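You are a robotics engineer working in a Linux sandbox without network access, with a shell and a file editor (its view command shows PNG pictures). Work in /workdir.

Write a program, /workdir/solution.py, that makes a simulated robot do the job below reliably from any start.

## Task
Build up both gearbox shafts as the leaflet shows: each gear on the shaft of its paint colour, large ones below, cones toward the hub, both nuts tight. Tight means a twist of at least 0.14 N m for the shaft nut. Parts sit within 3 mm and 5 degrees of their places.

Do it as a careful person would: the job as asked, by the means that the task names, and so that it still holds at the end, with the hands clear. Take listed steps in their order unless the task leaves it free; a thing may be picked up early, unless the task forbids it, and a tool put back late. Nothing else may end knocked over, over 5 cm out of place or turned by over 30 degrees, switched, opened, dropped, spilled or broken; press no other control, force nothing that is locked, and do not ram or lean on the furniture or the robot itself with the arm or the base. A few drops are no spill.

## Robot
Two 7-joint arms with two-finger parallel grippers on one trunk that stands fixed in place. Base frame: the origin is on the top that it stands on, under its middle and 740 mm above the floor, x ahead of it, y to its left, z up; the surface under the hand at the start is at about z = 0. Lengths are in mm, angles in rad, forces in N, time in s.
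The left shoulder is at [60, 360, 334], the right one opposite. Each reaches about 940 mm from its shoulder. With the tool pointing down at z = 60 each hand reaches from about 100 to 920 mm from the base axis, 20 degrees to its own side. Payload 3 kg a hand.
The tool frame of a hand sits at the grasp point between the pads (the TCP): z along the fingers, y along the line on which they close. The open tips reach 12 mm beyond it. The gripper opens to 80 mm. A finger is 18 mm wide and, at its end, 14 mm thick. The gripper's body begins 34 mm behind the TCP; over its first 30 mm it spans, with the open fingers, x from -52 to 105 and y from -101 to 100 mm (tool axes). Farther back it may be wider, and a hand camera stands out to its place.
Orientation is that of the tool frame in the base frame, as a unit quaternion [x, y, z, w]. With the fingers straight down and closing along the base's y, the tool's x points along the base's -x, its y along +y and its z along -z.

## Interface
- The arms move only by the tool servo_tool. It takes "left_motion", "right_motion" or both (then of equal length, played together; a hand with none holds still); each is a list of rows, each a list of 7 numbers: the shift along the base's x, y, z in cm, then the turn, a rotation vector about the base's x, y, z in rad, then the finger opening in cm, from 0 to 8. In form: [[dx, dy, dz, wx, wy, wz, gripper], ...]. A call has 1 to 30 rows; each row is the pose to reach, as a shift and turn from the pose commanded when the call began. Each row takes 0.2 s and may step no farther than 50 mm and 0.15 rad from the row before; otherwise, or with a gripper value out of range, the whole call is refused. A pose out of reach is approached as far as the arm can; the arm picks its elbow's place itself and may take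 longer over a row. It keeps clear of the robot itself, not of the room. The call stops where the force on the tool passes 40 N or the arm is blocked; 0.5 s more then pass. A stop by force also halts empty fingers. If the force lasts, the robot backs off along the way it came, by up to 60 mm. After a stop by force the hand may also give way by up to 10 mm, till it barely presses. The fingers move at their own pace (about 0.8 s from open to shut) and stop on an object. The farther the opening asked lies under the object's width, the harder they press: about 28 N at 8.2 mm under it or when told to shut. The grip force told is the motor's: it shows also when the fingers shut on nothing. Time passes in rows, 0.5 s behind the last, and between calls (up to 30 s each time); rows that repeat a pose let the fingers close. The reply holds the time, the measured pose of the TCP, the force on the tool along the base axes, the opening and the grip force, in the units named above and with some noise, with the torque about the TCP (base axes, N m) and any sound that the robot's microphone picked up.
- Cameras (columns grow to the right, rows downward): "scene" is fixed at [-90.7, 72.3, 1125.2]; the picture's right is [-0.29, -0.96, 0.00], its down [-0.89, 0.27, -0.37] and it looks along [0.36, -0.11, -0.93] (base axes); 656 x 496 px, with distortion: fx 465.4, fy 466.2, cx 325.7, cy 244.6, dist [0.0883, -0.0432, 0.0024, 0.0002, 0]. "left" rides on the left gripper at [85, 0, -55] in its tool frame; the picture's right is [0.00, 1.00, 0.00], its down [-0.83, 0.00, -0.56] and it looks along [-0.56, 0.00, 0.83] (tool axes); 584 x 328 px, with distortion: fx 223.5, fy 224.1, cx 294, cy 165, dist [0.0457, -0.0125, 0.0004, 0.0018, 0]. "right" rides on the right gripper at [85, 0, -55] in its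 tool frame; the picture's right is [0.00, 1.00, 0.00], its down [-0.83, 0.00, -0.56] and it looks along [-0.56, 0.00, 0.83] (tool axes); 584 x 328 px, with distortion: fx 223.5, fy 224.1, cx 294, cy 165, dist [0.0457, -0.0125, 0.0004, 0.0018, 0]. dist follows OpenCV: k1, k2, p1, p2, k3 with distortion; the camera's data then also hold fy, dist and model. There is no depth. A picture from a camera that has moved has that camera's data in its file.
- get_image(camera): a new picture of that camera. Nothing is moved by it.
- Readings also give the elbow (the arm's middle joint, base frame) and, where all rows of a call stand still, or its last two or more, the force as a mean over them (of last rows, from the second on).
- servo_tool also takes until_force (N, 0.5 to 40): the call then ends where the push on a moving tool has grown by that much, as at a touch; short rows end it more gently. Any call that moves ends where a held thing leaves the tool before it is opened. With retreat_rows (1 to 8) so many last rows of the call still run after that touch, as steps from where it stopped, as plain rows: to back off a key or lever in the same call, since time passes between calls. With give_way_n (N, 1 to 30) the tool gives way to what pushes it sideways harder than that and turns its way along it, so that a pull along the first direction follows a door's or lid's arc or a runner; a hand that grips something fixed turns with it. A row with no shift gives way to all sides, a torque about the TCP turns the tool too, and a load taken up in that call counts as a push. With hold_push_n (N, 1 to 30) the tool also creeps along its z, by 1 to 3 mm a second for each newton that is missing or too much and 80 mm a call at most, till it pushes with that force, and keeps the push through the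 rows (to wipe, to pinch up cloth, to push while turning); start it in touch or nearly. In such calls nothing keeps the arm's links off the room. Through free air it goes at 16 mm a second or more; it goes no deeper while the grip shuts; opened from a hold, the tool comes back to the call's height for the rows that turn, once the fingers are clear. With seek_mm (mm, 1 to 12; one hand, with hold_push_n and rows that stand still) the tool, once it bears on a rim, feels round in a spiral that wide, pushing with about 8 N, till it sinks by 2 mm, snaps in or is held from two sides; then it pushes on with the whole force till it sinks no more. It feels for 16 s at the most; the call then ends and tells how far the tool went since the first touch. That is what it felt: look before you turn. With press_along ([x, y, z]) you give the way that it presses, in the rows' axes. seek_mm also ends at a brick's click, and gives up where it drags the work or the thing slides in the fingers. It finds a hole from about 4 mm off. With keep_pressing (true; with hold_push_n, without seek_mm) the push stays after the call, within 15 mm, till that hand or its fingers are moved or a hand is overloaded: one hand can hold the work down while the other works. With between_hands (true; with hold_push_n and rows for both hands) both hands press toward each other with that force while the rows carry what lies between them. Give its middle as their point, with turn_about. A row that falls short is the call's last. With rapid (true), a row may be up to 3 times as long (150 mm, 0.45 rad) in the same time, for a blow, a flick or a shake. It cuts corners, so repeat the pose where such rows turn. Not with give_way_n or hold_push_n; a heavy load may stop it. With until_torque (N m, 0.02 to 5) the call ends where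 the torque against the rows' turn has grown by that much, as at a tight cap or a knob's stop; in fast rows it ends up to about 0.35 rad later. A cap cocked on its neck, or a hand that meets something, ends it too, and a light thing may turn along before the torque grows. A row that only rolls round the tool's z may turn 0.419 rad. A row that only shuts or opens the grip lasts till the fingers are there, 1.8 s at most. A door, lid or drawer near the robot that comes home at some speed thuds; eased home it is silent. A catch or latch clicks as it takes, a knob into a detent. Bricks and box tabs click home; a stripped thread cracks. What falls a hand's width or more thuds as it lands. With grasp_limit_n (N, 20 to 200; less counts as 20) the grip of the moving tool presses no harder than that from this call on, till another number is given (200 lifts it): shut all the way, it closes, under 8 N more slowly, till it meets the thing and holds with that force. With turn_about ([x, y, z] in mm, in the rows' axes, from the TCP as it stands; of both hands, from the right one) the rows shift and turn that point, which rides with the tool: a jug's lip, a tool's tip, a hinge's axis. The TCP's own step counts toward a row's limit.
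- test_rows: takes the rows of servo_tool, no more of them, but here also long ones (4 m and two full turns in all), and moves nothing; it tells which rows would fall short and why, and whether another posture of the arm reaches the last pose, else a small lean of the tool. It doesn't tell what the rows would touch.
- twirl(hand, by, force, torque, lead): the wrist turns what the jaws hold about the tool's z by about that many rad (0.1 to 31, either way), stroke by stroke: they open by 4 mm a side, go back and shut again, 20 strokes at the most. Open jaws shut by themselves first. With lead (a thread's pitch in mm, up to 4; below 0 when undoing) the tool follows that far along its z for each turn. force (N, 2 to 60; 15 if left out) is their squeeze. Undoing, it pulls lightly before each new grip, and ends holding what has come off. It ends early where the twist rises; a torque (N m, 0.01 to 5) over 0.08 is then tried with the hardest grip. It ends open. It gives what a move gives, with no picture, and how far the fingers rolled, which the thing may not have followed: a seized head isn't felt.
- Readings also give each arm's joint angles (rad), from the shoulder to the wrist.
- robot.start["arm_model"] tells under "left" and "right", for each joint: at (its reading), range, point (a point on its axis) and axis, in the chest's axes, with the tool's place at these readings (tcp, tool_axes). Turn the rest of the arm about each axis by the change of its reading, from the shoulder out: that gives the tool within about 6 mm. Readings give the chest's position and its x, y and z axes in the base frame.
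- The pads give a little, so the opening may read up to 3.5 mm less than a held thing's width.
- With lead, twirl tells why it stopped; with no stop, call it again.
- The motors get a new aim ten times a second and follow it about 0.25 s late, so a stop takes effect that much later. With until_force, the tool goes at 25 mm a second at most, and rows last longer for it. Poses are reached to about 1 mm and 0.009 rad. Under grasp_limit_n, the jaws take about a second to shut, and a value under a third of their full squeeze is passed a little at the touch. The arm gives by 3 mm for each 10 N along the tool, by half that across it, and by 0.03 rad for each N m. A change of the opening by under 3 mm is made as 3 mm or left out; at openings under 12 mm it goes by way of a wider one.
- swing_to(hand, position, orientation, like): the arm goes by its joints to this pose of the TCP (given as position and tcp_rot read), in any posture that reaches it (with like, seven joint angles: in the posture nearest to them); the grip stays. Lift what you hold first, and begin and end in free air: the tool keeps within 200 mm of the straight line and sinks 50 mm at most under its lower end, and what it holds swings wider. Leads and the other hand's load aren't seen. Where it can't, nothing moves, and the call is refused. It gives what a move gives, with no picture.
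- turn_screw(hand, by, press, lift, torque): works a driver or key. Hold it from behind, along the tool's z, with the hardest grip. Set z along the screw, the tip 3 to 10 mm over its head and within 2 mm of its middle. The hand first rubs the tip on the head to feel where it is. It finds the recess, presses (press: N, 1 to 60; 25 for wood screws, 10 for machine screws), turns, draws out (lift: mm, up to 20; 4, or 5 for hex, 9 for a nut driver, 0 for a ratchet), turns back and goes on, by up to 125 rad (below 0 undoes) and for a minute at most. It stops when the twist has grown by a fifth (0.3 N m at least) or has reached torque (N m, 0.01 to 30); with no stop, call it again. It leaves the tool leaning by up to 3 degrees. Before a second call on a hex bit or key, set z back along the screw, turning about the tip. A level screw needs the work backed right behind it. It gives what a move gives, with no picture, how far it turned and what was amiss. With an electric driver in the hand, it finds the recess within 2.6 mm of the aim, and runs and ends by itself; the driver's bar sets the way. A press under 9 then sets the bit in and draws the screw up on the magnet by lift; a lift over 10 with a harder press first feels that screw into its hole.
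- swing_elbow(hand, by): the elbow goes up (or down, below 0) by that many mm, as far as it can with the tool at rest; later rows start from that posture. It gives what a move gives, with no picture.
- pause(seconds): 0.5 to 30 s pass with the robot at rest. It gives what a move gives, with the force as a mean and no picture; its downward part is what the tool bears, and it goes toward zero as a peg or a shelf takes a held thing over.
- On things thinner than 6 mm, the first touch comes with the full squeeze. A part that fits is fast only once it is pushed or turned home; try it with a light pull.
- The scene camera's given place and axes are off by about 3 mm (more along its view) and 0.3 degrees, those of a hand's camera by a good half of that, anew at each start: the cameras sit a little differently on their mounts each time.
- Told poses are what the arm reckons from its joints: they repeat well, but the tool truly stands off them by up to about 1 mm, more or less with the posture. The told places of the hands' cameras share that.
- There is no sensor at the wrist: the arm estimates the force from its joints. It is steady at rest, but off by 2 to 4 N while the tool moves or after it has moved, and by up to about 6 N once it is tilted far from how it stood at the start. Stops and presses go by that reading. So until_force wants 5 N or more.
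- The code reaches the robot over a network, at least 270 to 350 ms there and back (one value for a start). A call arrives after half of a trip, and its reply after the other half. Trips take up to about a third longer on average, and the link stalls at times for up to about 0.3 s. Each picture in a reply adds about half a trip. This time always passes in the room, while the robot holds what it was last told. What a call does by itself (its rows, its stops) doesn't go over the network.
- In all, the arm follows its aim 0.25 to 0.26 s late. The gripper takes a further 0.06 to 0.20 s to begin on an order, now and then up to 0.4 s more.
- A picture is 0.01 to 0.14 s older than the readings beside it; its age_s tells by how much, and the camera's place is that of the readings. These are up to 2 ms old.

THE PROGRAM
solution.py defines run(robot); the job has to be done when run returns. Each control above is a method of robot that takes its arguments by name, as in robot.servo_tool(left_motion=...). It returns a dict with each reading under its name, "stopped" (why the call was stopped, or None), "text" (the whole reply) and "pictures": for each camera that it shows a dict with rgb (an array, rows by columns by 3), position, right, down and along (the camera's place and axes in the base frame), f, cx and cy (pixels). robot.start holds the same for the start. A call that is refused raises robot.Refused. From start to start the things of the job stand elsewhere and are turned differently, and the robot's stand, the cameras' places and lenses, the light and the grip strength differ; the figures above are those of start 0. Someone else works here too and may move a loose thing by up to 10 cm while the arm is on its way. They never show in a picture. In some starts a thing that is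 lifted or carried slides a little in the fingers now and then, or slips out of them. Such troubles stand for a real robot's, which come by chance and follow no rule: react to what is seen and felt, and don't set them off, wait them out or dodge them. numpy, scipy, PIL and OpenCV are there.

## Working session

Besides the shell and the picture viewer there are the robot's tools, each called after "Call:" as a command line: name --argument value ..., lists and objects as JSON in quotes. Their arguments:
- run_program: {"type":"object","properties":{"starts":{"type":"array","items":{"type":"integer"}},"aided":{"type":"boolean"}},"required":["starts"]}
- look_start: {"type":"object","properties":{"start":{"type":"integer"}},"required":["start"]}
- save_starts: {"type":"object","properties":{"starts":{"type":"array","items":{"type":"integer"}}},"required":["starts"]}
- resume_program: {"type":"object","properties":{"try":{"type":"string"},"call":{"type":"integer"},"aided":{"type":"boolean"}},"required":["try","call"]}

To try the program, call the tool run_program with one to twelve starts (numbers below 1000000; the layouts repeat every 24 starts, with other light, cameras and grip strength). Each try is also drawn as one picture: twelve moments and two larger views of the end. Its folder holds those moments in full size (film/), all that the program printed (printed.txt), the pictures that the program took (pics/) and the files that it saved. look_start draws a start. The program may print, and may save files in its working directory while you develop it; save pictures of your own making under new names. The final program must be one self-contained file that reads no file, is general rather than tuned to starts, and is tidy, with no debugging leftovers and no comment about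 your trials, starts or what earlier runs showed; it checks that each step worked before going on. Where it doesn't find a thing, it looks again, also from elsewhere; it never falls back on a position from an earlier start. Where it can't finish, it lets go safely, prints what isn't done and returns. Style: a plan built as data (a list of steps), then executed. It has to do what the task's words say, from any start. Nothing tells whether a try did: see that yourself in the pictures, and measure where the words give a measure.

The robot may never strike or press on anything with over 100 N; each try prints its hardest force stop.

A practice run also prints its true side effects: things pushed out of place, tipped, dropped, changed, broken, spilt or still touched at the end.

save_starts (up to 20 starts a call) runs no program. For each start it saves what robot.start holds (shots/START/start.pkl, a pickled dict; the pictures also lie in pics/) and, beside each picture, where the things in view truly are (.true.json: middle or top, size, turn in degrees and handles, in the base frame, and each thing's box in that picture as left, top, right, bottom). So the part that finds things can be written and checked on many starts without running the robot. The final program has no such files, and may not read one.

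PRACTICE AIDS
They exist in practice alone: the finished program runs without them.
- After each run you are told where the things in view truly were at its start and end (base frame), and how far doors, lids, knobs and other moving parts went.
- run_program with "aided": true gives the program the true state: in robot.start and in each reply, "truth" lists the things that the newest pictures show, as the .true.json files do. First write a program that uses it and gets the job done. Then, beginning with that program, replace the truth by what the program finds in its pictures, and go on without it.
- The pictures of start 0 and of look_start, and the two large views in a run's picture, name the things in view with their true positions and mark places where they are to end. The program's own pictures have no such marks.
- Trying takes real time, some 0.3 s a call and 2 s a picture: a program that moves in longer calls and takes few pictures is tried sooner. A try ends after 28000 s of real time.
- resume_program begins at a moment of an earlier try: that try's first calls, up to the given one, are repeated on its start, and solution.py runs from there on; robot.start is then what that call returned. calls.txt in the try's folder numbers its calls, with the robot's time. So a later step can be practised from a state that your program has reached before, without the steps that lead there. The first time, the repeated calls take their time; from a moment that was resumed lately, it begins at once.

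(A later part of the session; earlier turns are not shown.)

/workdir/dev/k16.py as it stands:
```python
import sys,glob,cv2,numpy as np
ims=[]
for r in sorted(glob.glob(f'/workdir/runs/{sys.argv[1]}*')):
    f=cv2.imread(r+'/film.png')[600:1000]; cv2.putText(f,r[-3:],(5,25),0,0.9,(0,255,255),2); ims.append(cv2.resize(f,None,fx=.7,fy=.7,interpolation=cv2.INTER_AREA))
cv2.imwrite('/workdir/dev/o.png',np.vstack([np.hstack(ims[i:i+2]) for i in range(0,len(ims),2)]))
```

Call:
resume_program --try "060_start246" --call 107 --aided true

```text
start 246: the program ran to its end; ended at 444 s after 104 calls; force stops 0; side effects: none; picture: runs/062_start246/film.png
truly, at the start (base frame, mm): ball bearing middle [184.0, 286.0, 7.0], turned -135.0 degrees; large yellow marked gear middle [427.0, 134.0, 14.0], turned 162.0 degrees; brass synchro ring middle [391.0, 235.0, 4.0], turned 116.0 degrees; synchro hub middle [269.0, 453.0, 11.0], turned 15.0 degrees; small yellow marked gear middle [487.0, -296.0, 14.0], turned -5.0 degrees; ball bearing middle [406.0, -131.0, 7.0], turned 64.0 degrees; large blue marked gear middle [184.0, 42.0, 14.0], turned 179.0 degrees; brass synchro ring middle [486.0, -29.0, 4.0], turned 1.0 degrees; synchro hub middle [210.0, -131.0, 11.0], turned 130.0 degrees; brass synchro ring middle [364.0, -253.0, 4.0], turned -147.0 degrees; small blue marked gear middle [460.0, 319.0, 14.0], turned 72.0 degrees; shaft nut middle [265.0, 343.0, 7.0], turned 77.0 degrees; shaft nut middle [421.0, -13.0, 7.0], turned 130.0 degrees; leaflet middle [648.0, 35.0, 133.0], turned -88.0 degrees
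truly, at the end (base frame, mm): ball bearing middle [310.0, -10.0, 47.0], turned -48.0 degrees; large yellow marked gear middle [427.0, 134.0, 14.0], turned 162.0 degrees; brass synchro ring middle [391.0, 235.0, 4.0], turned 116.0 degrees; synchro hub middle [269.0, 453.0, 11.0], turned 15.0 degrees; brass synchro ring middle [166.0, 507.0, 4.0], turned 19.0 degrees; small yellow marked gear middle [487.0, -296.0, 14.0], turned -5.0 degrees; ball bearing middle [310.0, 130.0, 47.0], turned 46.0 degrees; large blue marked gear middle [184.0, 42.0, 14.0], turned 179.0 degrees; brass synchro ring middle [486.0, -29.0, 4.0], turned 1.0 degrees; synchro hub middle [210.0, -131.0, 11.0], turned 130.0 degrees; brass synchro ring middle [364.0, -253.0, 4.0], turned -147.0 degrees; small blue marked gear middle [460.0, 319.0, 14.0], turned 72.0 degrees; shaft nut middle [265.0, 343.0, 7.0], turned 77.0 degrees; shaft nut middle [421.0, -13.0, 7.0], turned 130.0 degrees; camshaft bearing cap middle [230.0, 1025.0, 9.0], turned -90.0 degrees; camshaft bearing cap middle [230.0, 1085.0, 9.0], turned -90.0 degrees
```

```bash
cd /workdir && ls runs | tail -3; sed -n '/## put a bearing/,$p' runs/062_start246/log.txt | cut -c1-190
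```

```text
060_start250
060_start251
062_start246
## put a bearing on the blue shaft call 151 3
    152  325.6 swing_ l [293.5 594.3 350.2] [0.  1.4 2.4] 64.5   
    153 pic [ 86.01   0.02 -53.77]
    154  329.1 swing_ r [ 513.2 -359.3  387.8] [-0.9  1.3 -1.3] 28.8   
    155  331.6 swing_ r [ 293.  -593.4  350. ] [-1.7  1.4  0.8] 28.8   
    156 pic [ 85.19   1.04 -55.63]
    157  334.2 swing_ l [545.7 428.  349.9] [1.  0.7 1.7] 64.5   
    158 pic [ 86.22   0.97 -53.35]
    159  336.6 swing_ l [358.7 334.3 350.1] [1.3 1.7 2.3] 64.5   
    160 pic [ 85.69   0.31 -53.92]
    161  339.2 swing_ l [484.1 115.3 349.9] [1.1 1.5 2.9] 64.5   
    162 pic [ 85.48   0.44 -53.86]
    163  342.5 swing_ l [226.   74.2 350. ] [1.8 0.6 2.2] 64.5   
    164 pic [ 85.92  -0.13 -53.64]
    165  346.3 swing_ l [404.7 462.7 307. ] [-0.3  0.4  3.6] 64.5   
    166  348.7 swing_ l [237.3 816.8 369.1] [-0.2  0.6  2.7] 64.5   
    167  350.9 swing_ r [ 545.6 -427.7  350. ] [-0.9  1.3  1.7] 28.8   
    168 pic [ 85.35   0.46 -55.05]
    169  353.5 swing_ r [ 358.8 -333.7  349.8] [-1.1  0.4  2. ] 28.8   
    170 pic [ 85.18   0.67 -55.6 ]
    171  356.0 swing_ r [ 484.8 -114.2  349.9] [-1.1 -0.6  1.3] 28.8   
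    172 pic [ 85.54   0.66 -55.56]
    173  358.7 swing_ r [225.  -74.5 349.6] [ 0.9 -1.4  2.3] 28.8   
    174 pic [ 85.15   0.49 -55.79]
    175  362.4 swing_ r [ 494.5 -518.8  404. ] [-0.7 -1.5  1.8] 28.8   
    176  365.1 swing_ r [ 236.9 -816.5  368.4] [-0.7 -1.8  0.2] 28.8   
   fit bearing [0. 0. 0.] 0.0 [176.32 176.16  24.99] [('l bearing', [178.0, 183.0, 25.0], 90, [-7.0, 57.0])]
   fit bearing [0. 0. 0.] 0.0 [181.79 189.04  25.34] [('l bearing', [178.0, 183.0, 25.0], 90, [-7.0, 57.0])]
   fit bearing [0. 0. 0.] 0.0 [176.32 176.16  24.99] [('l bearing', [178.0, 183.0, 25.0], 90, [-7.0, 57.0])]
   fit bearing [-2.03  0.54 -0.26] 0.64 [174.29 176.7   24.73] [('l bearing', [178.0, 183.0, 25.0], 90, [-7.0, 57.0])]
   fit bearing [0. 0. 0.] 0.0 [176.32 176.16  24.99] [('l bearing', [178.0, 183.0, 25.0], 90, [-7.0, 57.0])]
   fit bearing [ 1.5  -0.81 -0.22] 0.6 [183.3  188.23  25.12] [('l bearing', [178.0, 183.0, 25.0], 90, [-7.0, 57.0])]
   fit bearing [0. 0. 0.] 0.0 [181.79 189.04  25.34] [('l bearing', [178.0, 183.0, 25.0], 90, [-7.0, 57.0])]
   fit bearing [ 0.51  0.07 -0.14] 0.76 [182.31 189.11  25.2 ] [('l bearing', [178.0, 183.0, 25.0], 90, [-7.0, 57.0])]
   fit bearing [-0.47  0.6   0.29] 0.74 [181.33 189.64  25.63] [('l bearing', [178.0, 183.0, 25.0], 90, [-7.0, 57.0])]
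   fit bearing [0. 0. 0.] 0.0 [181.79 189.04  25.34] [('l bearing', [178.0, 183.0, 25.0], 90, [-7.0, 57.0])]
   fallen bearing 0.54 [179.06 182.6   25.17] [-0.39 -0.92 -0.02] [('l bearing', [178.0, 183.0, 25.0], 90, [-7.0, 57.0])]
   loc bearing 0.0 [260.85 -40.68  12.  ] []
   loc bearing 0.0 [260.85 -40.68  12.  ] []
   loc bearing 0.0 [260.85 -40.68  12.  ] []
   loc bearing 0.39 [271.07 -34.34  12.  ] []
   loc bearing 0.44 [267.6  -44.39  12.  ] []
   loc bearing 0.32 [268.53 -35.02  12.  ] []
   loc bearing 0.0 [260.85 -40.68  12.  ] []
   loc bearing 0.29 [266.16 -33.1   12.  ] []
   loc bearing 0.32 [266.09 -40.56  12.  ] []
   loc bearing 0.32 [268.12 -35.99  12.  ] []
   fallen bearing -0.22 [260.85 -40.68  25.83] [-0.99  0.    0.17] []
   loc bearing 0.0 [260.9   20.68  12.  ] []
   loc bearing 0.0 [260.9   20.68  12.  ] []
   loc bearing 0.0 [260.9   20.68  12.  ] []
   loc bearing 0.29 [271.33  15.57  12.  ] []
   loc bearing 0.29 [264.64  18.47  12.  ] []
   loc bearing 0.25 [268.9   14.73  12.  ] []
   loc bearing 0.0 [260.9   20.68  12.  ] []
   loc bearing 0.2 [269.48  16.78  12.  ] []
   loc bearing 0.39 [265.25  27.83  12.  ] []
   loc bearing 0.28 [268.5   15.34  12.  ] []
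   fallen bearing -0.23 [260.9   20.68  25.72] [-0.99 -0.01  0.14] []
   TROUBLE no hand finds a clear way there
    177  376.8 swing_ r [ 623.8 -351.6  426.2] [-0.8 -0.1 -1. ] 28.8   
    178  379.4 swing_ r [177.8 182.8 164.7] [-0.6 -0.9  1.4] 28.8   
   way 1 right 53 yaw 78 tilt 0 [ 1.36  0.26  0.    2.2  -0.    0.68  0.  ] 
    179 pic [ 85.24  -0.09 -55.29]
    180  382.9 swing_ r [179.1 183.1 165.1] [-0.1 -0.4  0.6] 28.8   
   way 1 right 41 yaw 158 tilt 0 [ 1.36  0.26  0.    2.2  -0.    0.68 -1.4 ] 
    181 pic [ 85.47   1.04 -55.33]
    182  386.6 swing_ r [363.7  55.6 163.1] [ 0.3 -1.2  0. ] 28.8   
    183  388.0 swing_ r [178.5 182.3 164.9] [-0.3 -0.8  1. ] 28.8   
   way 1 right 37 yaw -122 tilt 0 [ 1.36  0.26  0.    2.2  -0.    0.68 -2.8 ] 
    184 pic [ 86.1    1.18 -55.44]
    185  392.9 swing_ r [139.1  63.6  73.5] [ 0.9 -0.7 -0.1] 28.8   
    186  394.6 swing_ r [178.5 182.9 229.8] [-1.3  0.6  1.3] 28.8   
   way 1 right 44 yaw 78 tilt 0 [ 1.36  0.15  0.    2.16 -0.    0.83  0.  ] 
    187 pic [ 85.62   0.26 -55.67]
   found 0 []
   fit bearing [-0.71  0.13 -0.45] 0.75 [179.94 188.64  24.9 ] [('l bearing', [178.0, 183.0, 25.0], 90, [-7.0, 57.0])]
   fit bearing [0.69 0.93 0.26] 0.88 [175.9  176.56  25.25] [('l bearing', [178.0, 183.0, 25.0], 90, [-7.0, 57.0])]
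   fit bearing [-0.78  0.11 -2.71] 0.79 [174.43 175.74  22.28] [('l bearing', [178.0, 183.0, 25.0], 90, [-7.0, 57.0])]
   fit bearing [-0.5   0.25 -1.14] 0.75 [180.16 188.76  24.21] [('l bearing', [178.0, 183.0, 25.0], 90, [-7.0, 57.0])]
   fallen bearing 0.79 [177.93 182.07  25.17] [-0.39 -0.92 -0.03] [('l bearing', [178.0, 183.0, 25.0], 90, [-7.0, 57.0])]
   fit bearing [-0.42 -0.59 -0.3 ] 0.07 [361.44  46.9   28.11] []
   fit bearing [0. 0. 0.] 0.0 [352.59  38.38  23.2 ] []
   fit bearing [-0.53 -0.36  0.05] 0.09 [352.06  38.02  23.25] []
   fit bearing [0.31 0.5  0.15] 0.18 [352.9   38.88  23.35] []
   loc bearing 0.15 [357.99  47.23  12.  ] []
   loc bearing 0.0 [357.22  42.93  12.  ] []
   loc bearing 0.12 [361.3   48.46  12.  ] []
   loc bearing 0.11 [350.27  47.95  12.  ] []
   fallen bearing 0.05 [357.22  42.93  25.81] [0.66 0.65 0.37] []
   fit bearing [0. 0. 0.] 0.0 [295.4  -51.34  12.67] []
   fit bearing [0. 0. 0.] 0.0 [295.4  -51.34  12.67] []
   fit bearing [ 1.39  0.57 -0.61] 0.47 [296.8  -50.77  12.06] []
   fit bearing [0. 0. 0.] 0.0 [295.4  -51.34  12.67] []
   loc bearing 0.0 [294.94 -54.86  12.  ] []
   loc bearing 0.0 [294.94 -54.86  12.  ] []
   loc bearing 0.26 [297.51 -63.61  12.  ] []
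   loc bearing 0.0 [294.94 -54.86  12.  ] []
   fallen bearing 0.05 [294.94 -54.86  18.7 ] [-0.07 -0.5   0.86] []
    188  400.9 servo_ r [179.  182.4 229.6] [-0.9 -0.3  1.1] 64.8   
    189  402.7 swing_ r [168.4 172.   89.3] [-1.2 -0.6  0.4] 64.8   
   way 6 right 25 yaw 67 tilt 12 [ 1.55  0.38 -0.18  2.33 -0.36  0.31  0.55] 
    190 pic [ 85.28   0.67 -55.61]
   fit bearing [-0.97 -0.63  0.27] 0.86 [179.68 187.89  25.62] [('l bearing', [178.0, 183.0, 25.0], 90, [-7.0, 57.0])]
   shows True [('l bearing', [178.0, 183.0, 25.0], 90, [-7.0, 57.0])]
    191  406.2 servo_ r [173.4 174.5  37. ] [-1.5 -0.1 -0.3] 64.8   
    192  407.9 servo_ r [173.4 175.   34.4] [-0.1  0.   1.1] 64.8   
    193  409.8 servo_ r [173.6 174.7  34.3] [-1.3 -1.1  0. ] 48.8   
    194  411.2 servo_ r [168.5 171.7  89.3] [-0.2  0.1 -1.7] 48.8   
    195  412.8 swing_ r [168.7 171.3 129.3] [-0.9 -0.2 -1.4] 48.8   
    196  415.9 swing_ r [360.8  42.7 353.2] [-1.   2.4  0.8] 48.8   
    197  417.4 swing_ r [318.4 -13.6 173. ] [-0.2  2.5  2.9] 48.8   
   way 8 right 45 yaw -21 tilt 82 [0.48 0.51 0.04 2.1  0.88 1.77 0.42] 
    198 pic [ 85.15   0.94 -55.42]
   fit bearing [0.23 0.33 0.39 0.   0.01] 0.81 [309.77 -10.02 158.18] [('l bearing', [310.0, -10.0, 164.0], 178, [156.0, 172.0])]
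   fit bearing [0. 0. 0. 0. 0.] 0.63 [309.55 -10.29 157.79] [('l bearing', [310.0, -10.0, 164.0], 178, [156.0, 172.0])]
    199  419.2 servo_ r [318.1 -13.4 157.7] [-1.6  1.1  1.1] 48.8   
    200  421.9 servo_ r [318.2 -13.4 136.6] [-1.6  1.9  1.7] 48.8   
    201  423.1 servo_ r [318.3 -13.3 136.8] [-1.6  2.   3.3] 64.8   
    202  424.3 servo_ r [318.1 -13.6 168.1] [-0.8  1.7  2.5] 64.8   
## seat that bearing call 202 18
    203  426.0 servo_ r [318.1 -13.5 167.8] [-0.9  1.7  2.6] 28.8   
    204  427.6 swing_ r [315.7 -10.1 176.5] [0.1 0.3 3.5] 28.8   
   way 20 right 54 yaw 0 tilt 60 [0.65 0.39 0.03 2.06 0.57 1.61 0.41] 
    205  428.6 servo_ r [315.6 -10.  176.4] [-0.9 -0.2  2.5] 28.8   
    206  433.7 servo_ r [316.9  -8.9  77.1] [-0.8 -1.1 15.7] 28.8   
    207  435.8 servo_ r [317.2  -9.   68.8] [-0.7 -0.5 16.4] 28.8   
    208  437.4 servo_ r [316.9  -8.4  67.6] [-1.9  0.4 24.1] 28.8   
    209  438.9 servo_ r [316.9  -8.2  67.6] [-2.3  0.4 30.2] 28.8   
    210  440.7 servo_ r [315.2 -10.1 177.4] [ 0.4 -0.8  1.6] 28.8   
    211  443.4 swing_ r [247.  -45.2 350.3] [-1.2 -1.  -0.7] 28.8   
```

```bash
cd /workdir && cat src/*.py > solution.py && python -m py_compile solution.py && md5sum solution.py && awk 'length>120' solution.py; python -m pyflakes solution.py 2>/dev/null; grep -n "open(\|pickle\|truth" solution.py
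```

```text
06b648dffb5f0940a96a6725faf5d2cd  solution.py
```

Call:
run_program --starts '[252,253,254,255,256,257]'

```text
start 252: the program ran to its end; ended at 1351 s after 508 calls; force stops 0; side effects: none; picture: runs/063_start252/film.png
truly, at the start (base frame, mm): ball bearing middle [231.0, -92.0, 7.0], turned -168.0 degrees; large yellow marked gear middle [204.0, 53.0, 14.0], turned -104.0 degrees; brass synchro ring middle [335.0, 99.0, 4.0], turned 94.0 degrees; synchro hub middle [260.0, 353.0, 11.0], turned 166.0 degrees; brass synchro ring middle [368.0, 356.0, 4.0], turned 166.0 degrees; small yellow marked gear middle [515.0, -159.0, 14.0], turned -78.0 degrees; ball bearing middle [221.0, -255.0, 7.0], turned 166.0 degrees; large blue marked gear middle [560.0, -410.0, 14.0], turned 164.0 degrees; brass synchro ring middle [163.0, -515.0, 4.0], turned -133.0 degrees; synchro hub middle [405.0, -320.0, 11.0], turned -71.0 degrees; brass synchro ring middle [505.0, -285.0, 4.0], turned -34.0 degrees; small blue marked gear middle [450.0, 120.0, 14.0], turned -166.0 degrees; shaft nut middle [472.0, 190.0, 7.0], turned 31.0 degrees; shaft nut middle [509.0, -506.0, 7.0], turned -124.0 degrees; leaflet middle [693.0, -111.0, 133.0], turned -93.0 degrees
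truly, at the end (base frame, mm): ball bearing middle [360.0, -160.0, 47.0], turned 158.0 degrees; large yellow marked gear middle [360.0, -20.0, 68.0], turned -176.0 degrees; synchro hub middle [360.0, -160.0, 88.0], turned 106.0 degrees; small yellow marked gear middle [360.0, -20.0, 109.0], turned 15.0 degrees; large blue marked gear middle [360.0, -160.0, 68.0], turned 150.0 degrees; brass synchro ring middle [360.0, -160.0, 99.0], turned 18.0 degrees; synchro hub middle [361.0, -20.0, 88.0], turned -68.0 degrees; brass synchro ring middle [360.0, -20.0, 99.0], turned -16.0 degrees; small blue marked gear middle [360.0, -160.0, 109.0], turned -151.0 degrees; shaft nut middle [360.0, -20.0, 130.0], turned 39.0 degrees; shaft nut middle [360.0, -160.0, 130.0], turned -115.0 degrees; camshaft bearing cap middle [280.0, 875.0, 9.0], turned -90.0 degrees; camshaft bearing cap middle [280.0, 935.0, 9.0], turned -90.0 degrees; camshaft middle [420.0, 849.0, 36.0], turned -90.0 degrees
Trying again: stopped (right hand): the held thing left the tool.
Both shafts are built up and both nuts are tight.

start 253: the program ran to its end; ended at 1270 s after 484 calls; force stops 0; side effects: none; picture: runs/063_start253/film.png
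truly, at the start (base frame, mm): ball bearing middle [223.0, 125.0, 7.0], turned 15.0 degrees; large yellow marked gear middle [343.0, 118.0, 14.0], turned 83.0 degrees; brass synchro ring middle [177.0, 8.0, 4.0], turned 105.0 degrees; synchro hub middle [260.0, -57.0, 11.0], turned 73.0 degrees; brass synchro ring middle [302.0, 248.0, 4.0], turned -31.0 degrees; small yellow marked gear middle [152.0, -127.0, 14.0], turned -147.0 degrees; ball bearing middle [274.0, -578.0, 7.0], turned 144.0 degrees; large blue marked gear middle [510.0, 23.0, 14.0], turned -153.0 degrees; brass synchro ring middle [460.0, -375.0, 4.0], turned 103.0 degrees; synchro hub middle [206.0, -233.0, 11.0], turned 0.0 degrees; brass synchro ring middle [447.0, -477.0, 4.0], turned 9.0 degrees; small blue marked gear middle [498.0, 173.0, 14.0], turned -60.0 degrees; shaft nut middle [225.0, 243.0, 7.0], turned 31.0 degrees; shaft nut middle [395.0, -349.0, 7.0], turned 16.0 degrees; leaflet middle [694.0, -81.0, 133.0], turned -88.0 degrees
truly, at the end (base frame, mm): large yellow marked gear middle [360.0, -20.0, 68.0], turned 122.0 degrees; brass synchro ring middle [360.0, -160.0, 99.0], turned -50.0 degrees; synchro hub middle [360.0, -20.0, 88.0], turned 5.0 degrees; brass synchro ring middle [360.0, -20.0, 99.0], turned -102.0 degrees; small yellow marked gear middle [360.0, -20.0, 109.0], turned -83.0 degrees; large blue marked gear middle [360.0, -160.0, 68.0], turned 177.0 degrees; synchro hub middle [360.0, -160.0, 88.0], turned -150.0 degrees; small blue marked gear middle [360.0, -160.0, 109.0], turned -45.0 degrees; shaft nut middle [360.0, -160.0, 130.0], turned -176.0 degrees; shaft nut middle [360.0, -20.0, 130.0], turned 19.0 degrees; camshaft bearing cap middle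 [280.0, 875.0, 9.0], turned -90.0 degrees; camshaft bearing cap middle [280.0, 935.0, 9.0], turned -90.0 degrees; camshaft middle [420.0, 849.0, 36.0], turned -90.0 degrees
Trying again: stopped (right hand): the held thing left the tool.
Trying again: stopped (left hand): the held thing left the tool.
Trying again: the synchro ring has slipped out of the fingers.
Trying again: stopped (right hand): the held thing left the tool.
Both shafts are built up and both nuts are tight.

start 254: the program ran to its end; ended at 1227 s after 470 calls; force stops 0; side effects: none; picture: runs/063_start254/film.png
truly, at the start (base frame, mm): ball bearing middle [215.0, 60.0, 7.0], turned -122.0 degrees; large yellow marked gear middle [247.0, 489.0, 14.0], turned 36.0 degrees; brass synchro ring middle [281.0, 307.0, 4.0], turned -93.0 degrees; synchro hub middle [363.0, 432.0, 11.0], turned 35.0 degrees; brass synchro ring middle [189.0, 297.0, 4.0], turned -93.0 degrees; small yellow marked gear middle [409.0, -195.0, 14.0], turned -78.0 degrees; ball bearing middle [275.0, -126.0, 7.0], turned 54.0 degrees; large blue marked gear middle [522.0, 85.0, 14.0], turned -169.0 degrees; brass synchro ring middle [256.0, -37.0, 4.0], turned 21.0 degrees; synchro hub middle [244.0, -263.0, 11.0], turned 126.0 degrees; brass synchro ring middle [408.0, -304.0, 4.0], turned 85.0 degrees; small blue marked gear middle [541.0, 296.0, 14.0], turned 37.0 degrees; shaft nut middle [398.0, -89.0, 7.0], turned 47.0 degrees; shaft nut middle [441.0, 183.0, 7.0], turned -73.0 degrees; leaflet middle [698.0, 92.0, 133.0], turned -90.0 degrees
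truly, at the end (base frame, mm): large yellow marked gear middle [360.0, 180.0, 68.0], turned -31.0 degrees; brass synchro ring middle [360.0, 180.0, 99.0], turned -153.0 degrees; synchro hub middle [360.0, 180.0, 88.0], turned -11.0 degrees; brass synchro ring middle [360.0, 40.0, 99.0], turned -141.0 degrees; small yellow marked gear middle [360.0, 180.0, 109.0], turned -92.0 degrees; ball bearing middle [360.0, 40.0, 47.0], turned 112.0 degrees; large blue marked gear middle [360.0, 40.0, 68.0], turned 174.0 degrees; synchro hub middle [360.0, 40.0, 88.0], turned 165.0 degrees; small blue marked gear middle [360.0, 40.0, 109.0], turned 34.0 degrees; shaft nut middle [360.0, 180.0, 130.0], turned 29.0 degrees; shaft nut middle [360.0, 40.0, 130.0], turned 104.0 degrees
Trying again: the large yellow gear has slipped out of the fingers.
Trying again: the shaft nut has slipped out of the fingers.
Trying again: stopped (left hand): the held thing left the tool.
Both shafts are built up and both nuts are tight.

start 255: the program ran to its end; ended at 1022 s after 367 calls; force stops 0; side effects: none; picture: runs/063_start255/film.png
truly, at the start (base frame, mm): ball bearing middle [305.0, -284.0, 7.0], turned -14.0 degrees; large yellow marked gear middle [555.0, 197.0, 14.0], turned -154.0 degrees; brass synchro ring middle [507.0, -44.0, 4.0], turned 91.0 degrees; synchro hub middle [198.0, 30.0, 11.0], turned -180.0 degrees; small yellow marked gear middle [485.0, -262.0, 14.0], turned 65.0 degrees; ball bearing middle [394.0, -321.0, 7.0], turned 174.0 degrees; large blue marked gear middle [453.0, -152.0, 14.0], turned 160.0 degrees; synchro hub middle [161.0, -258.0, 11.0], turned 30.0 degrees; brass synchro ring middle [314.0, -440.0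, 4.0], turned -21.0 degrees; small blue marked gear middle [315.0, 368.0, 14.0], turned -39.0 degrees; shaft nut middle [325.0, 185.0, 7.0], turned 21.0 degrees; shaft nut middle [485.0, -404.0, 7.0], turned 168.0 degrees; leaflet middle [668.0, -118.0, 133.0], turned -93.0 degrees
truly, at the end (base frame, mm): ball bearing middle [360.0, -160.0, 47.0], turned 180.0 degrees; large yellow marked gear middle [360.0, -20.0, 68.0], turned -146.0 degrees; brass synchro ring middle [360.0, -160.0, 99.0], turned 91.0 degrees; synchro hub middle [360.0, -20.0, 88.0], turned -176.0 degrees; small yellow marked gear middle [360.0, -20.0, 109.0], turned 99.0 degrees; large blue marked gear middle [360.0, -160.0, 68.0], turned 29.0 degrees; brass synchro ring middle [360.0, -20.0, 99.0], turned 0.0 degrees; synchro hub middle [360.0, -160.0, 88.0], turned -30.0 degrees; small blue marked gear middle [360.0, -160.0, 109.0], turned -99.0 degrees; shaft nut middle [360.0, -160.0, 130.0], turned -58.0 degrees; shaft nut middle [360.0, -20.0, 130.0], turned 174.0 degrees; camshaft bearing cap middle [280.0, 875.0, 9.0], turned -90.0 degrees; camshaft bearing cap middle [280.0, 935.0, 9.0], turned -90.0 degrees; camshaft middle [420.0, 849.0, 36.0], turned -90.0 degrees
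Both shafts are built up and both nuts are tight.

start 256: the program ran to its end; ended at 1182 s after 449 calls; force stops 0; side effects: none; picture: runs/063_start256/film.png
truly, at the start (base frame, mm): ball bearing middle [281.0, 312.0, 7.0], turned -95.0 degrees; large yellow marked gear middle [537.0, 445.0, 14.0], turned 77.0 degrees; synchro hub middle [366.0, 383.0, 11.0], turned -7.0 degrees; brass synchro ring middle [333.0, 465.0, 4.0], turned -144.0 degrees; small yellow marked gear middle [500.0, -211.0, 14.0], turned 155.0 degrees; ball bearing middle [486.0, -80.0, 7.0], turned 113.0 degrees; large blue marked gear middle [295.0, -96.0, 14.0], turned -39.0 degrees; synchro hub middle [350.0, -295.0, 11.0], turned 126.0 degrees; brass synchro ring middle [102.0, -63.0, 4.0], turned -23.0 degrees; small blue marked gear middle [540.0, 124.0, 14.0], turned -71.0 degrees; shaft nut middle [485.0, 293.0, 7.0], turned 53.0 degrees; shaft nut middle [525.0, 21.0, 7.0], turned 166.0 degrees; leaflet middle [694.0, 105.0, 133.0], turned -88.0 degrees
truly, at the end (base frame, mm): ball bearing middle [360.0, 40.0, 47.0], turned -171.0 degrees; large yellow marked gear middle [360.0, 180.0, 68.0], turned -115.0 degrees; synchro hub middle [360.0, 180.0, 88.0], turned -42.0 degrees; brass synchro ring middle [361.0, 180.0, 99.0], turned 157.0 degrees; small yellow marked gear middle [360.0, 180.0, 109.0], turned 158.0 degrees; large blue marked gear middle [360.0, 40.0, 68.0], turned 4.0 degrees; synchro hub middle [360.0, 40.0, 88.0], turned 164.0 degrees; brass synchro ring middle [360.0, 40.0, 99.0], turned 15.0 degrees; small blue marked gear middle [360.0, 40.0, 109.0], turned -103.0 degrees; shaft nut middle [360.0, 180.0, 130.0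], turned 39.0 degrees; shaft nut middle [360.0, 40.0, 130.0], turned -157.0 degrees
Trying again: the large yellow gear has slipped out of the fingers.
Trying again: stopped (left hand): the held thing left the tool.
Trying again: stopped (left hand): the held thing left the tool.
Both shafts are built up and both nuts are tight.

start 257: the program ran to its end; ended at 1044 s after 387 calls; force stops 0; side effects: none; picture: runs/063_start257/film.png
truly, at the start (base frame, mm): ball bearing middle [248.0, -261.0, 7.0], turned -36.0 degrees; large yellow marked gear middle [385.0, 71.0, 14.0], turned 93.0 degrees; brass synchro ring middle [358.0, 228.0, 4.0], turned 161.0 degrees; synchro hub middle [255.0, 44.0, 11.0], turned -9.0 degrees; brass synchro ring middle [211.0, 157.0, 4.0], turned -116.0 degrees; small yellow marked gear middle [485.0, -155.0, 14.0], turned 15.0 degrees; ball bearing middle [494.0, -258.0, 7.0], turned -140.0 degrees; large blue marked gear middle [592.0, -418.0, 14.0], turned -79.0 degrees; brass synchro ring middle [255.0, -521.0, 4.0], turned 57.0 degrees; synchro hub middle [469.0, -454.0, 11.0], turned -56.0 degrees; brass synchro ring middle [202.0, -348.0, 4.0], turned 179.0 degrees; small blue marked gear middle [484.0, -29.0, 14.0], turned -120.0 degrees; shaft nut middle [504.0, 135.0, 7.0], turned -129.0 degrees; shaft nut middle [341.0, -454.0, 7.0], turned -33.0 degrees; leaflet middle [679.0, -85.0, 133.0], turned -86.0 degrees
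truly, at the end (base frame, mm): ball bearing middle [360.0, -210.0, 47.0], turned 23.0 degrees; large yellow marked gear middle [360.0, -70.0, 68.0], turned 150.0 degrees; synchro hub middle [360.0, -210.0, 88.0], turned 18.0 degrees; small yellow marked gear middle [360.0, -70.0, 109.0], turned -105.0 degrees; large blue marked gear middle [360.0, -210.0, 68.0], turned -97.0 degrees; brass synchro ring middle [360.0, -70.0, 99.0], turned 161.0 degrees; synchro hub middle [360.0, -70.0, 88.0], turned -42.0 degrees; brass synchro ring middle [361.0, -210.0, 99.0], turned 175.0 degrees; small blue marked gear middle [360.0, -210.0, 109.0], turned -48.0 degrees; shaft nut middle [360.0, -70.0, 130.0], turned -146.0 degrees; shaft nut middle [360.0, -210.0, 130.0], turned -5.0 degrees; camshaft bearing cap middle [280.0, 825.0, 9.0], turned -90.0 degrees; camshaft bearing cap middle [280.0, 885.0, 9.0], turned -90.0 degrees; camshaft middle [420.0, 799.0, 36.0], turned -90.0 degrees; cylinder head middle [350.0, 1070.0, 72.0], turned -90.0 degrees
Both shafts are built up and both nuts are tight.
```

Call:
run_program --starts '[258,259,260,261,262,263]'

```text
start 258: the program ran to its end; ended at 1149 s after 434 calls; force stops 0; side effects: none; picture: runs/064_start258/film.png
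truly, at the start (base frame, mm): ball bearing middle [525.0, -22.0, 7.0], turned -177.0 degrees; large yellow marked gear middle [504.0, -141.0, 14.0], turned 58.0 degrees; brass synchro ring middle [185.0, 79.0, 4.0], turned 42.0 degrees; synchro hub middle [364.0, 181.0, 11.0], turned -96.0 degrees; small yellow marked gear middle [222.0, -294.0, 14.0], turned -149.0 degrees; ball bearing middle [244.0, -20.0, 7.0], turned 106.0 degrees; large blue marked gear middle [458.0, -434.0, 14.0], turned -38.0 degrees; brass synchro ring middle [330.0, -337.0, 4.0], turned -113.0 degrees; synchro hub middle [385.0, -248.0, 11.0], turned -21.0 degrees; brass synchro ring middle [223.0, -151.0, 4.0], turned -110.0 degrees; small blue marked gear middle [497.0, 231.0, 14.0], turned 33.0 degrees; shaft nut middle [333.0, 356.0, 7.0], turned -148.0 degrees; shaft nut middle [547.0, -283.0, 7.0], turned -12.0 degrees; leaflet middle [694.0, -63.0, 133.0], turned -93.0 degrees
truly, at the end (base frame, mm): ball bearing middle [360.0, -110.0, 47.0], turned -168.0 degrees; large yellow marked gear middle [360.0, 30.0, 68.0], turned 109.0 degrees; synchro hub middle [360.0, 30.0, 88.0], turned -59.0 degrees; brass synchro ring middle [360.0, -110.0, 99.0], turned -61.0 degrees; small yellow marked gear middle [360.0, 30.0, 109.0], turned -113.0 degrees; large blue marked gear middle [360.0, -110.0, 68.0], turned -30.0 degrees; brass synchro ring middle [360.0, 30.0, 99.0], turned -142.0 degrees; synchro hub middle [360.0, -110.0, 88.0], turned -41.0 degrees; small blue marked gear middle [360.0, -110.0, 109.0], turned 36.0 degrees; shaft nut middle [360.0, -110.0, 130.0], turned 153.0 degrees; shaft nut middle [360.0, 30.0, 130.0], turned 23.0 degrees
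Trying again: stopped (right hand): the held thing left the tool.
Trying again: stopped (left hand): the held thing left the tool.
Trying again: the shaft nut does not go over the shaft.
Both shafts are built up and both nuts are tight.

start 259: the program ran to its end; ended at 1145 s after 424 calls; force stops 0; side effects: none; picture: runs/064_start259/film.png
truly, at the start (base frame, mm): ball bearing middle [132.0, 168.0, 7.0], turned 147.0 degrees; large yellow marked gear middle [335.0, 600.0, 14.0], turned -158.0 degrees; synchro hub middle [122.0, 616.0, 11.0], turned -122.0 degrees; brass synchro ring middle [167.0, 278.0, 4.0], turned -117.0 degrees; small yellow marked gear middle [258.0, -73.0, 14.0], turned -149.0 degrees; ball bearing middle [407.0, 60.0, 7.0], turned 114.0 degrees; large blue marked gear middle [408.0, -33.0, 14.0], turned -16.0 degrees; brass synchro ring middle [119.0, -134.0, 4.0], turned -1.0 degrees; synchro hub middle [156.0, -31.0, 11.0], turned -23.0 degrees; brass synchro ring middle [349.0, -137.0, 4.0], turned -84.0 degrees; small blue marked gear middle [256.0, 438.0, 14.0], turned 32.0 degrees; shaft nut middle [415.0, 185.0, 7.0], turned -149.0 degrees; shaft nut middle [420.0, 323.0, 7.0], turned 175.0 degrees; leaflet middle [585.0, 160.0, 133.0], turned -92.0 degrees
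truly, at the end (base frame, mm): large yellow marked gear middle [310.0, 230.0, 68.0], turned 130.0 degrees; brass synchro ring middle [310.0, 230.0, 99.0], turned 25.0 degrees; synchro hub middle [310.0, 90.0, 88.0], turned 116.0 degrees; brass synchro ring middle [310.0, 90.0, 99.0], turned 159.0 degrees; small yellow marked gear middle [310.0, 230.0, 109.0], turned 173.0 degrees; large blue marked gear middle [310.0, 90.0, 68.0], turned 30.0 degrees; synchro hub middle [310.0, 230.0, 88.0], turned -151.0 degrees; small blue marked gear middle [310.0, 90.0, 109.0], turned -31.0 degrees; shaft nut middle [310.0, 90.0, 130.0], turned 134.0 degrees; shaft nut middle [310.0, 230.0, 130.0], turned -119.0 degrees; leaflet middle [585.0, 160.0, 133.0], turned -92.0 degrees
Trying again: the shaft nut does not go over the shaft.
Both shafts are built up and both nuts are tight.

start 260: the program ran to its end; ended at 1102 s after 409 calls; force stops 1, the hardest at 40 N; side effects: none; picture: runs/064_start260/film.png
truly, at the start (base frame, mm): ball bearing middle [216.0, 179.0, 7.0], turned 140.0 degrees; large yellow marked gear middle [484.0, 344.0, 14.0], turned -5.0 degrees; brass synchro ring middle [180.0, 355.0, 4.0], turned 106.0 degrees; synchro hub middle [480.0, 227.0, 11.0], turned 155.0 degrees; brass synchro ring middle [381.0, 349.0, 4.0], turned 107.0 degrees; small yellow marked gear middle [549.0, -171.0, 14.0], turned -32.0 degrees; ball bearing middle [396.0, -139.0, 7.0], turned 26.0 degrees; large blue marked gear middle [475.0, -334.0, 14.0], turned 167.0 degrees; synchro hub middle [318.0, -297.0, 11.0], turned -100.0 degrees; brass synchro ring middle [299.0, -87.0, 4.0], turned -145.0 degrees; small blue marked gear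 middle [338.0, 536.0, 14.0], turned -97.0 degrees; shaft nut middle [443.0, 20.0, 7.0], turned 157.0 degrees; shaft nut middle [476.0, 117.0, 7.0], turned -113.0 degrees; leaflet middle [684.0, 194.0, 133.0], turned -84.0 degrees
truly, at the end (base frame, mm): ball bearing middle [360.0, 40.0, 47.0], turned 86.0 degrees; large yellow marked gear middle [360.0, 180.0, 68.0], turned 14.0 degrees; brass synchro ring middle [360.0, 40.0, 99.0], turned 59.0 degrees; synchro hub middle [360.0, 180.0, 88.0], turned -101.0 degrees; brass synchro ring middle [360.0, 180.0, 99.0], turned -71.0 degrees; small yellow marked gear middle [360.0, 180.0, 109.0], turned -31.0 degrees; large blue marked gear middle [360.0, 40.0, 68.0], turned 177.0 degrees; synchro hub middle [360.0, 40.0, 88.0], turned -71.0 degrees; small blue marked gear middle [360.0, 40.0, 109.0], turned -173.0 degrees; shaft nut middle [360.0, 40.0, 130.0], turned -56.0 degrees; shaft nut middle [360.0, 180.0, 130.0], turned 39.0 degrees
Trying again: stopped (left hand): the held thing left the tool.
Both shafts are built up and both nuts are tight.

start 261: the program ran to its end; ended at 1515 s after 594 calls; force stops 0; side effects: none; picture: runs/064_start261/film.png
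truly, at the start (base frame, mm): ball bearing middle [188.0, 265.0, 7.0], turned 107.0 degrees; large yellow marked gear middle [496.0, -69.0, 14.0], turned 17.0 degrees; brass synchro ring middle [405.0, 106.0, 4.0], turned -7.0 degrees; synchro hub middle [404.0, 192.0, 11.0], turned -82.0 degrees; brass synchro ring middle [265.0, 287.0, 4.0], turned 166.0 degrees; small yellow marked gear middle [468.0, -254.0, 14.0], turned -36.0 degrees; ball bearing middle [601.0, -331.0, 7.0], turned -98.0 degrees; large blue marked gear middle [175.0, 56.0, 14.0], turned -135.0 degrees; brass synchro ring middle [493.0, -394.0, 4.0], turned 159.0 degrees; small blue marked gear middle [282.0, -45.0, 14.0], turned 168.0 degrees; shaft nut middle [290.0, 99.0, 7.0], turned -160.0 degrees; shaft nut middle [333.0, -400.0, 7.0], turned 17.0 degrees; leaflet middle [683.0, -23.0, 133.0], turned -87.0 degrees
truly, at the end (base frame, mm): ball bearing middle [360.0, -160.0, 47.0], turned 77.0 degrees; large yellow marked gear middle [360.0, -19.0, 68.0], turned -69.0 degrees; synchro hub middle [360.0, -20.0, 88.0], turned -59.0 degrees; brass synchro ring middle [360.0, -20.0, 99.0], turned 114.0 degrees; small yellow marked gear middle [360.0, -20.0, 109.0], turned 129.0 degrees; large blue marked gear middle [360.0, -160.0, 68.0], turned 108.0 degrees; synchro hub middle [360.0, -160.0, 88.0], turned -97.0 degrees; brass synchro ring middle [360.0, -160.0, 99.0], turned -16.0 degrees; small blue marked gear middle [360.0, -160.0, 109.0], turned 18.0 degrees; shaft nut middle [360.0, -20.0, 130.0], turned -123.0 degrees; shaft nut middle [360.0, -160.0, 130.0], turned 123.0 degrees; camshaft bearing cap middle [280.0, 875.0, 9.0], turned -90.0 degrees; camshaft bearing cap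 middle [280.0, 935.0, 9.0], turned -90.0 degrees; camshaft middle [420.0, 849.0, 36.0], turned -90.0 degrees
Trying again: the synchro hub has slipped out of the fingers.
Trying again: the small yellow gear has slipped out of the fingers.
Trying again: stopped (right hand): the held thing left the tool.
Trying again: the small yellow gear has slipped out of the fingers.
Trying again: the small yellow gear has slipped out of the fingers.
Trying again: the shaft nut is askew in the fingers.
Both shafts are built up and both nuts are tight.

start 262: the program ran to its end; ended at 1047 s after 383 calls; force stops 1, the hardest at 40 N; side effects: none; picture: runs/064_start262/film.png
truly, at the start (base frame, mm): large yellow marked gear middle [498.0, 135.0, 14.0], turned -179.0 degrees; brass synchro ring middle [461.0, 234.0, 4.0], turned 165.0 degrees; synchro hub middle [389.0, 138.0, 11.0], turned -159.0 degrees; brass synchro ring middle [74.0, 120.0, 4.0], turned 40.0 degrees; small yellow marked gear middle [213.0, -405.0, 14.0], turned -10.0 degrees; ball bearing middle [166.0, -543.0, 7.0], turned 49.0 degrees; large blue marked gear middle [184.0, -220.0, 14.0], turned 112.0 degrees; brass synchro ring middle [373.0, -343.0, 4.0], turned -101.0 degrees; synchro hub middle [422.0, -538.0, 11.0], turned 66.0 degrees; brass synchro ring middle [250.0, -600.0, 4.0], turned -58.0 degrees; small blue marked gear middle [423.0, -41.0, 14.0], turned -179.0 degrees; shaft nut middle [441.0, 39.0, 7.0], turned -93.0 degrees; shaft nut middle [466.0, -404.0, 7.0], turned -151.0 degrees; leaflet middle [584.0, -147.0, 133.0], turned -93.0 degrees
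truly, at the end (base frame, mm): ball bearing middle [310.0, -70.0, 47.0], turned -108.0 degrees; large yellow marked gear middle [310.0, -70.0, 68.0], turned -178.0 degrees; synchro hub middle [310.0, -70.0, 88.0], turned -143.0 degrees; brass synchro ring middle [310.0, -210.0, 99.0], turned 56.0 degrees; small yellow marked gear middle [310.0, -70.0, 109.0], turned 54.0 degrees; ball bearing middle [310.0, -210.0, 47.0], turned 138.0 degrees; large blue marked gear middle [310.0, -210.0, 68.0], turned -164.0 degrees; brass synchro ring middle [310.0, -70.0, 99.0], turned -36.0 degrees; synchro hub middle [310.0, -210.0, 88.0], turned 127.0 degrees; small blue marked gear middle [310.0, -210.0, 109.0], turned -110.0 degrees; shaft nut middle [310.0, -70.0, 130.0], turned -150.0 degrees; shaft nut middle [310.0, -210.0, 130.0], turned -46.0 degrees; leaflet middle [584.0, -147.0, 133.0], turned -93.0 degrees
Both shafts are built up and both nuts are tight.

start 263: the program ran to its end; ended at 1071 s after 385 calls; force stops 0; side effects: none; picture: runs/064_start263/film.png
truly, at the start (base frame, mm): ball bearing middle [272.0, 211.0, 7.0], turned -169.0 degrees; large yellow marked gear middle [385.0, 183.0, 14.0], turned -81.0 degrees; brass synchro ring middle [383.0, 337.0, 4.0], turned 96.0 degrees; synchro hub middle [192.0, 19.0, 11.0], turned 11.0 degrees; brass synchro ring middle [211.0, 340.0, 4.0], turned 57.0 degrees; small yellow marked gear middle [542.0, -378.0, 14.0], turned -98.0 degrees; ball bearing middle [195.0, -242.0, 7.0], turned 101.0 degrees; large blue marked gear middle [486.0, -200.0, 14.0], turned 99.0 degrees; brass synchro ring middle [267.0, -216.0, 4.0], turned 93.0 degrees; synchro hub middle [154.0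, -143.0, 11.0], turned -8.0 degrees; brass synchro ring middle [362.0, -267.0, 4.0], turned 162.0 degrees; small blue marked gear middle [498.0, -14.0, 14.0], turned 58.0 degrees; shaft nut middle [492.0, 271.0, 7.0], turned -139.0 degrees; shaft nut middle [465.0, -368.0, 7.0], turned -30.0 degrees; leaflet middle [692.0, 24.0, 133.0], turned -93.0 degrees
truly, at the end (base frame, mm): large yellow marked gear middle [360.0, 30.0, 68.0], turned -50.0 degrees; synchro hub middle [360.0, 30.0, 88.0], turned -71.0 degrees; brass synchro ring middle [360.0, -110.0, 99.0], turned -1.0 degrees; small yellow marked gear middle [360.0, 30.0, 109.0], turned -91.0 degrees; large blue marked gear middle [360.0, -110.0, 68.0], turned 62.0 degrees; synchro hub middle [360.0, -110.0, 88.0], turned 55.0 degrees; small blue marked gear middle [360.0, -110.0, 109.0], turned 151.0 degrees; shaft nut middle [360.0, -110.0, 130.0], turned -148.0 degrees; shaft nut middle [360.0, 30.0, 130.0], turned -38.0 degrees
Both shafts are built up and both nuts are tight.
```

```bash
cd /workdir && python dev/k16.py 063 && cp dev/o.png dev/o63.png && python dev/k16.py 064 && md5sum solution.py runs/064_start263/solution.py && ls runs/064_start260 && grep -v "get_image$\|swing_to$\|servo_tool$" runs/064_start260/calls.txt runs/064_start262/calls.txt | head -20; cat runs/06[34]*/printed.txt | sort | uniq -c; cat dev/k11.py
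```

```text
06b648dffb5f0940a96a6725faf5d2cd  solution.py
06b648dffb5f0940a96a6725faf5d2cd  runs/064_start263/solution.py
calls.txt
film
film.png
pics
printed.txt
solution.py
runs/064_start260/calls.txt:358 787.7 s twirl
runs/064_start260/calls.txt:365 858.1 s twirl
runs/064_start260/calls.txt:372 892.4 s twirl
runs/064_start260/calls.txt:393 991.5 s twirl
runs/064_start260/calls.txt:400 1062.0 s twirl
runs/064_start260/calls.txt:407 1096.2 s twirl
runs/064_start262/calls.txt:327 717.7 s twirl
runs/064_start262/calls.txt:334 788.5 s twirl
runs/064_start262/calls.txt:341 822.4 s twirl
runs/064_start262/calls.txt:367 937.0 s twirl
runs/064_start262/calls.txt:374 1007.0 s twirl
runs/064_start262/calls.txt:381 1041.8 s twirl
     12 Both shafts are built up and both nuts are tight.
      6 Trying again: stopped (left hand): the held thing left the tool.
      5 Trying again: stopped (right hand): the held thing left the tool.
      2 Trying again: the large yellow gear has slipped out of the fingers.
      2 Trying again: the shaft nut does not go over the shaft.
      1 Trying again: the shaft nut has slipped out of the fingers.
      1 Trying again: the shaft nut is askew in the fingers.
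      3 Trying again: the small yellow gear has slipped out of the fingers.
      1 Trying again: the synchro hub has slipped out of the fingers.
      1 Trying again: the synchro ring has slipped out of the fingers.
import glob,re,sys
for f in sorted(glob.glob(f'/workdir/runs/{sys.argv[1]}/log.txt')):
    L=open(f).read().split('\n'); step=''
    for i,l in enumerate(L):
        if l.startswith('##'): step=l[3:42]
        m=re.search(r'limit at (\d+) N',l)
        if m and 'TROUBLE' not in l and 'PRINT' not in l:
            prev=[x for x in L[max(0,i-12):i] if re.match(r'\s+\d+\s+[\d.]+ (servo|swing|twirl)',x)][-1]
            print(f[14:-8],step,m[1],'N |',' '.join(prev.split('stopped')[0].split()[2:]),'->',' '.join(l.split('stopped')[0].split()))
```

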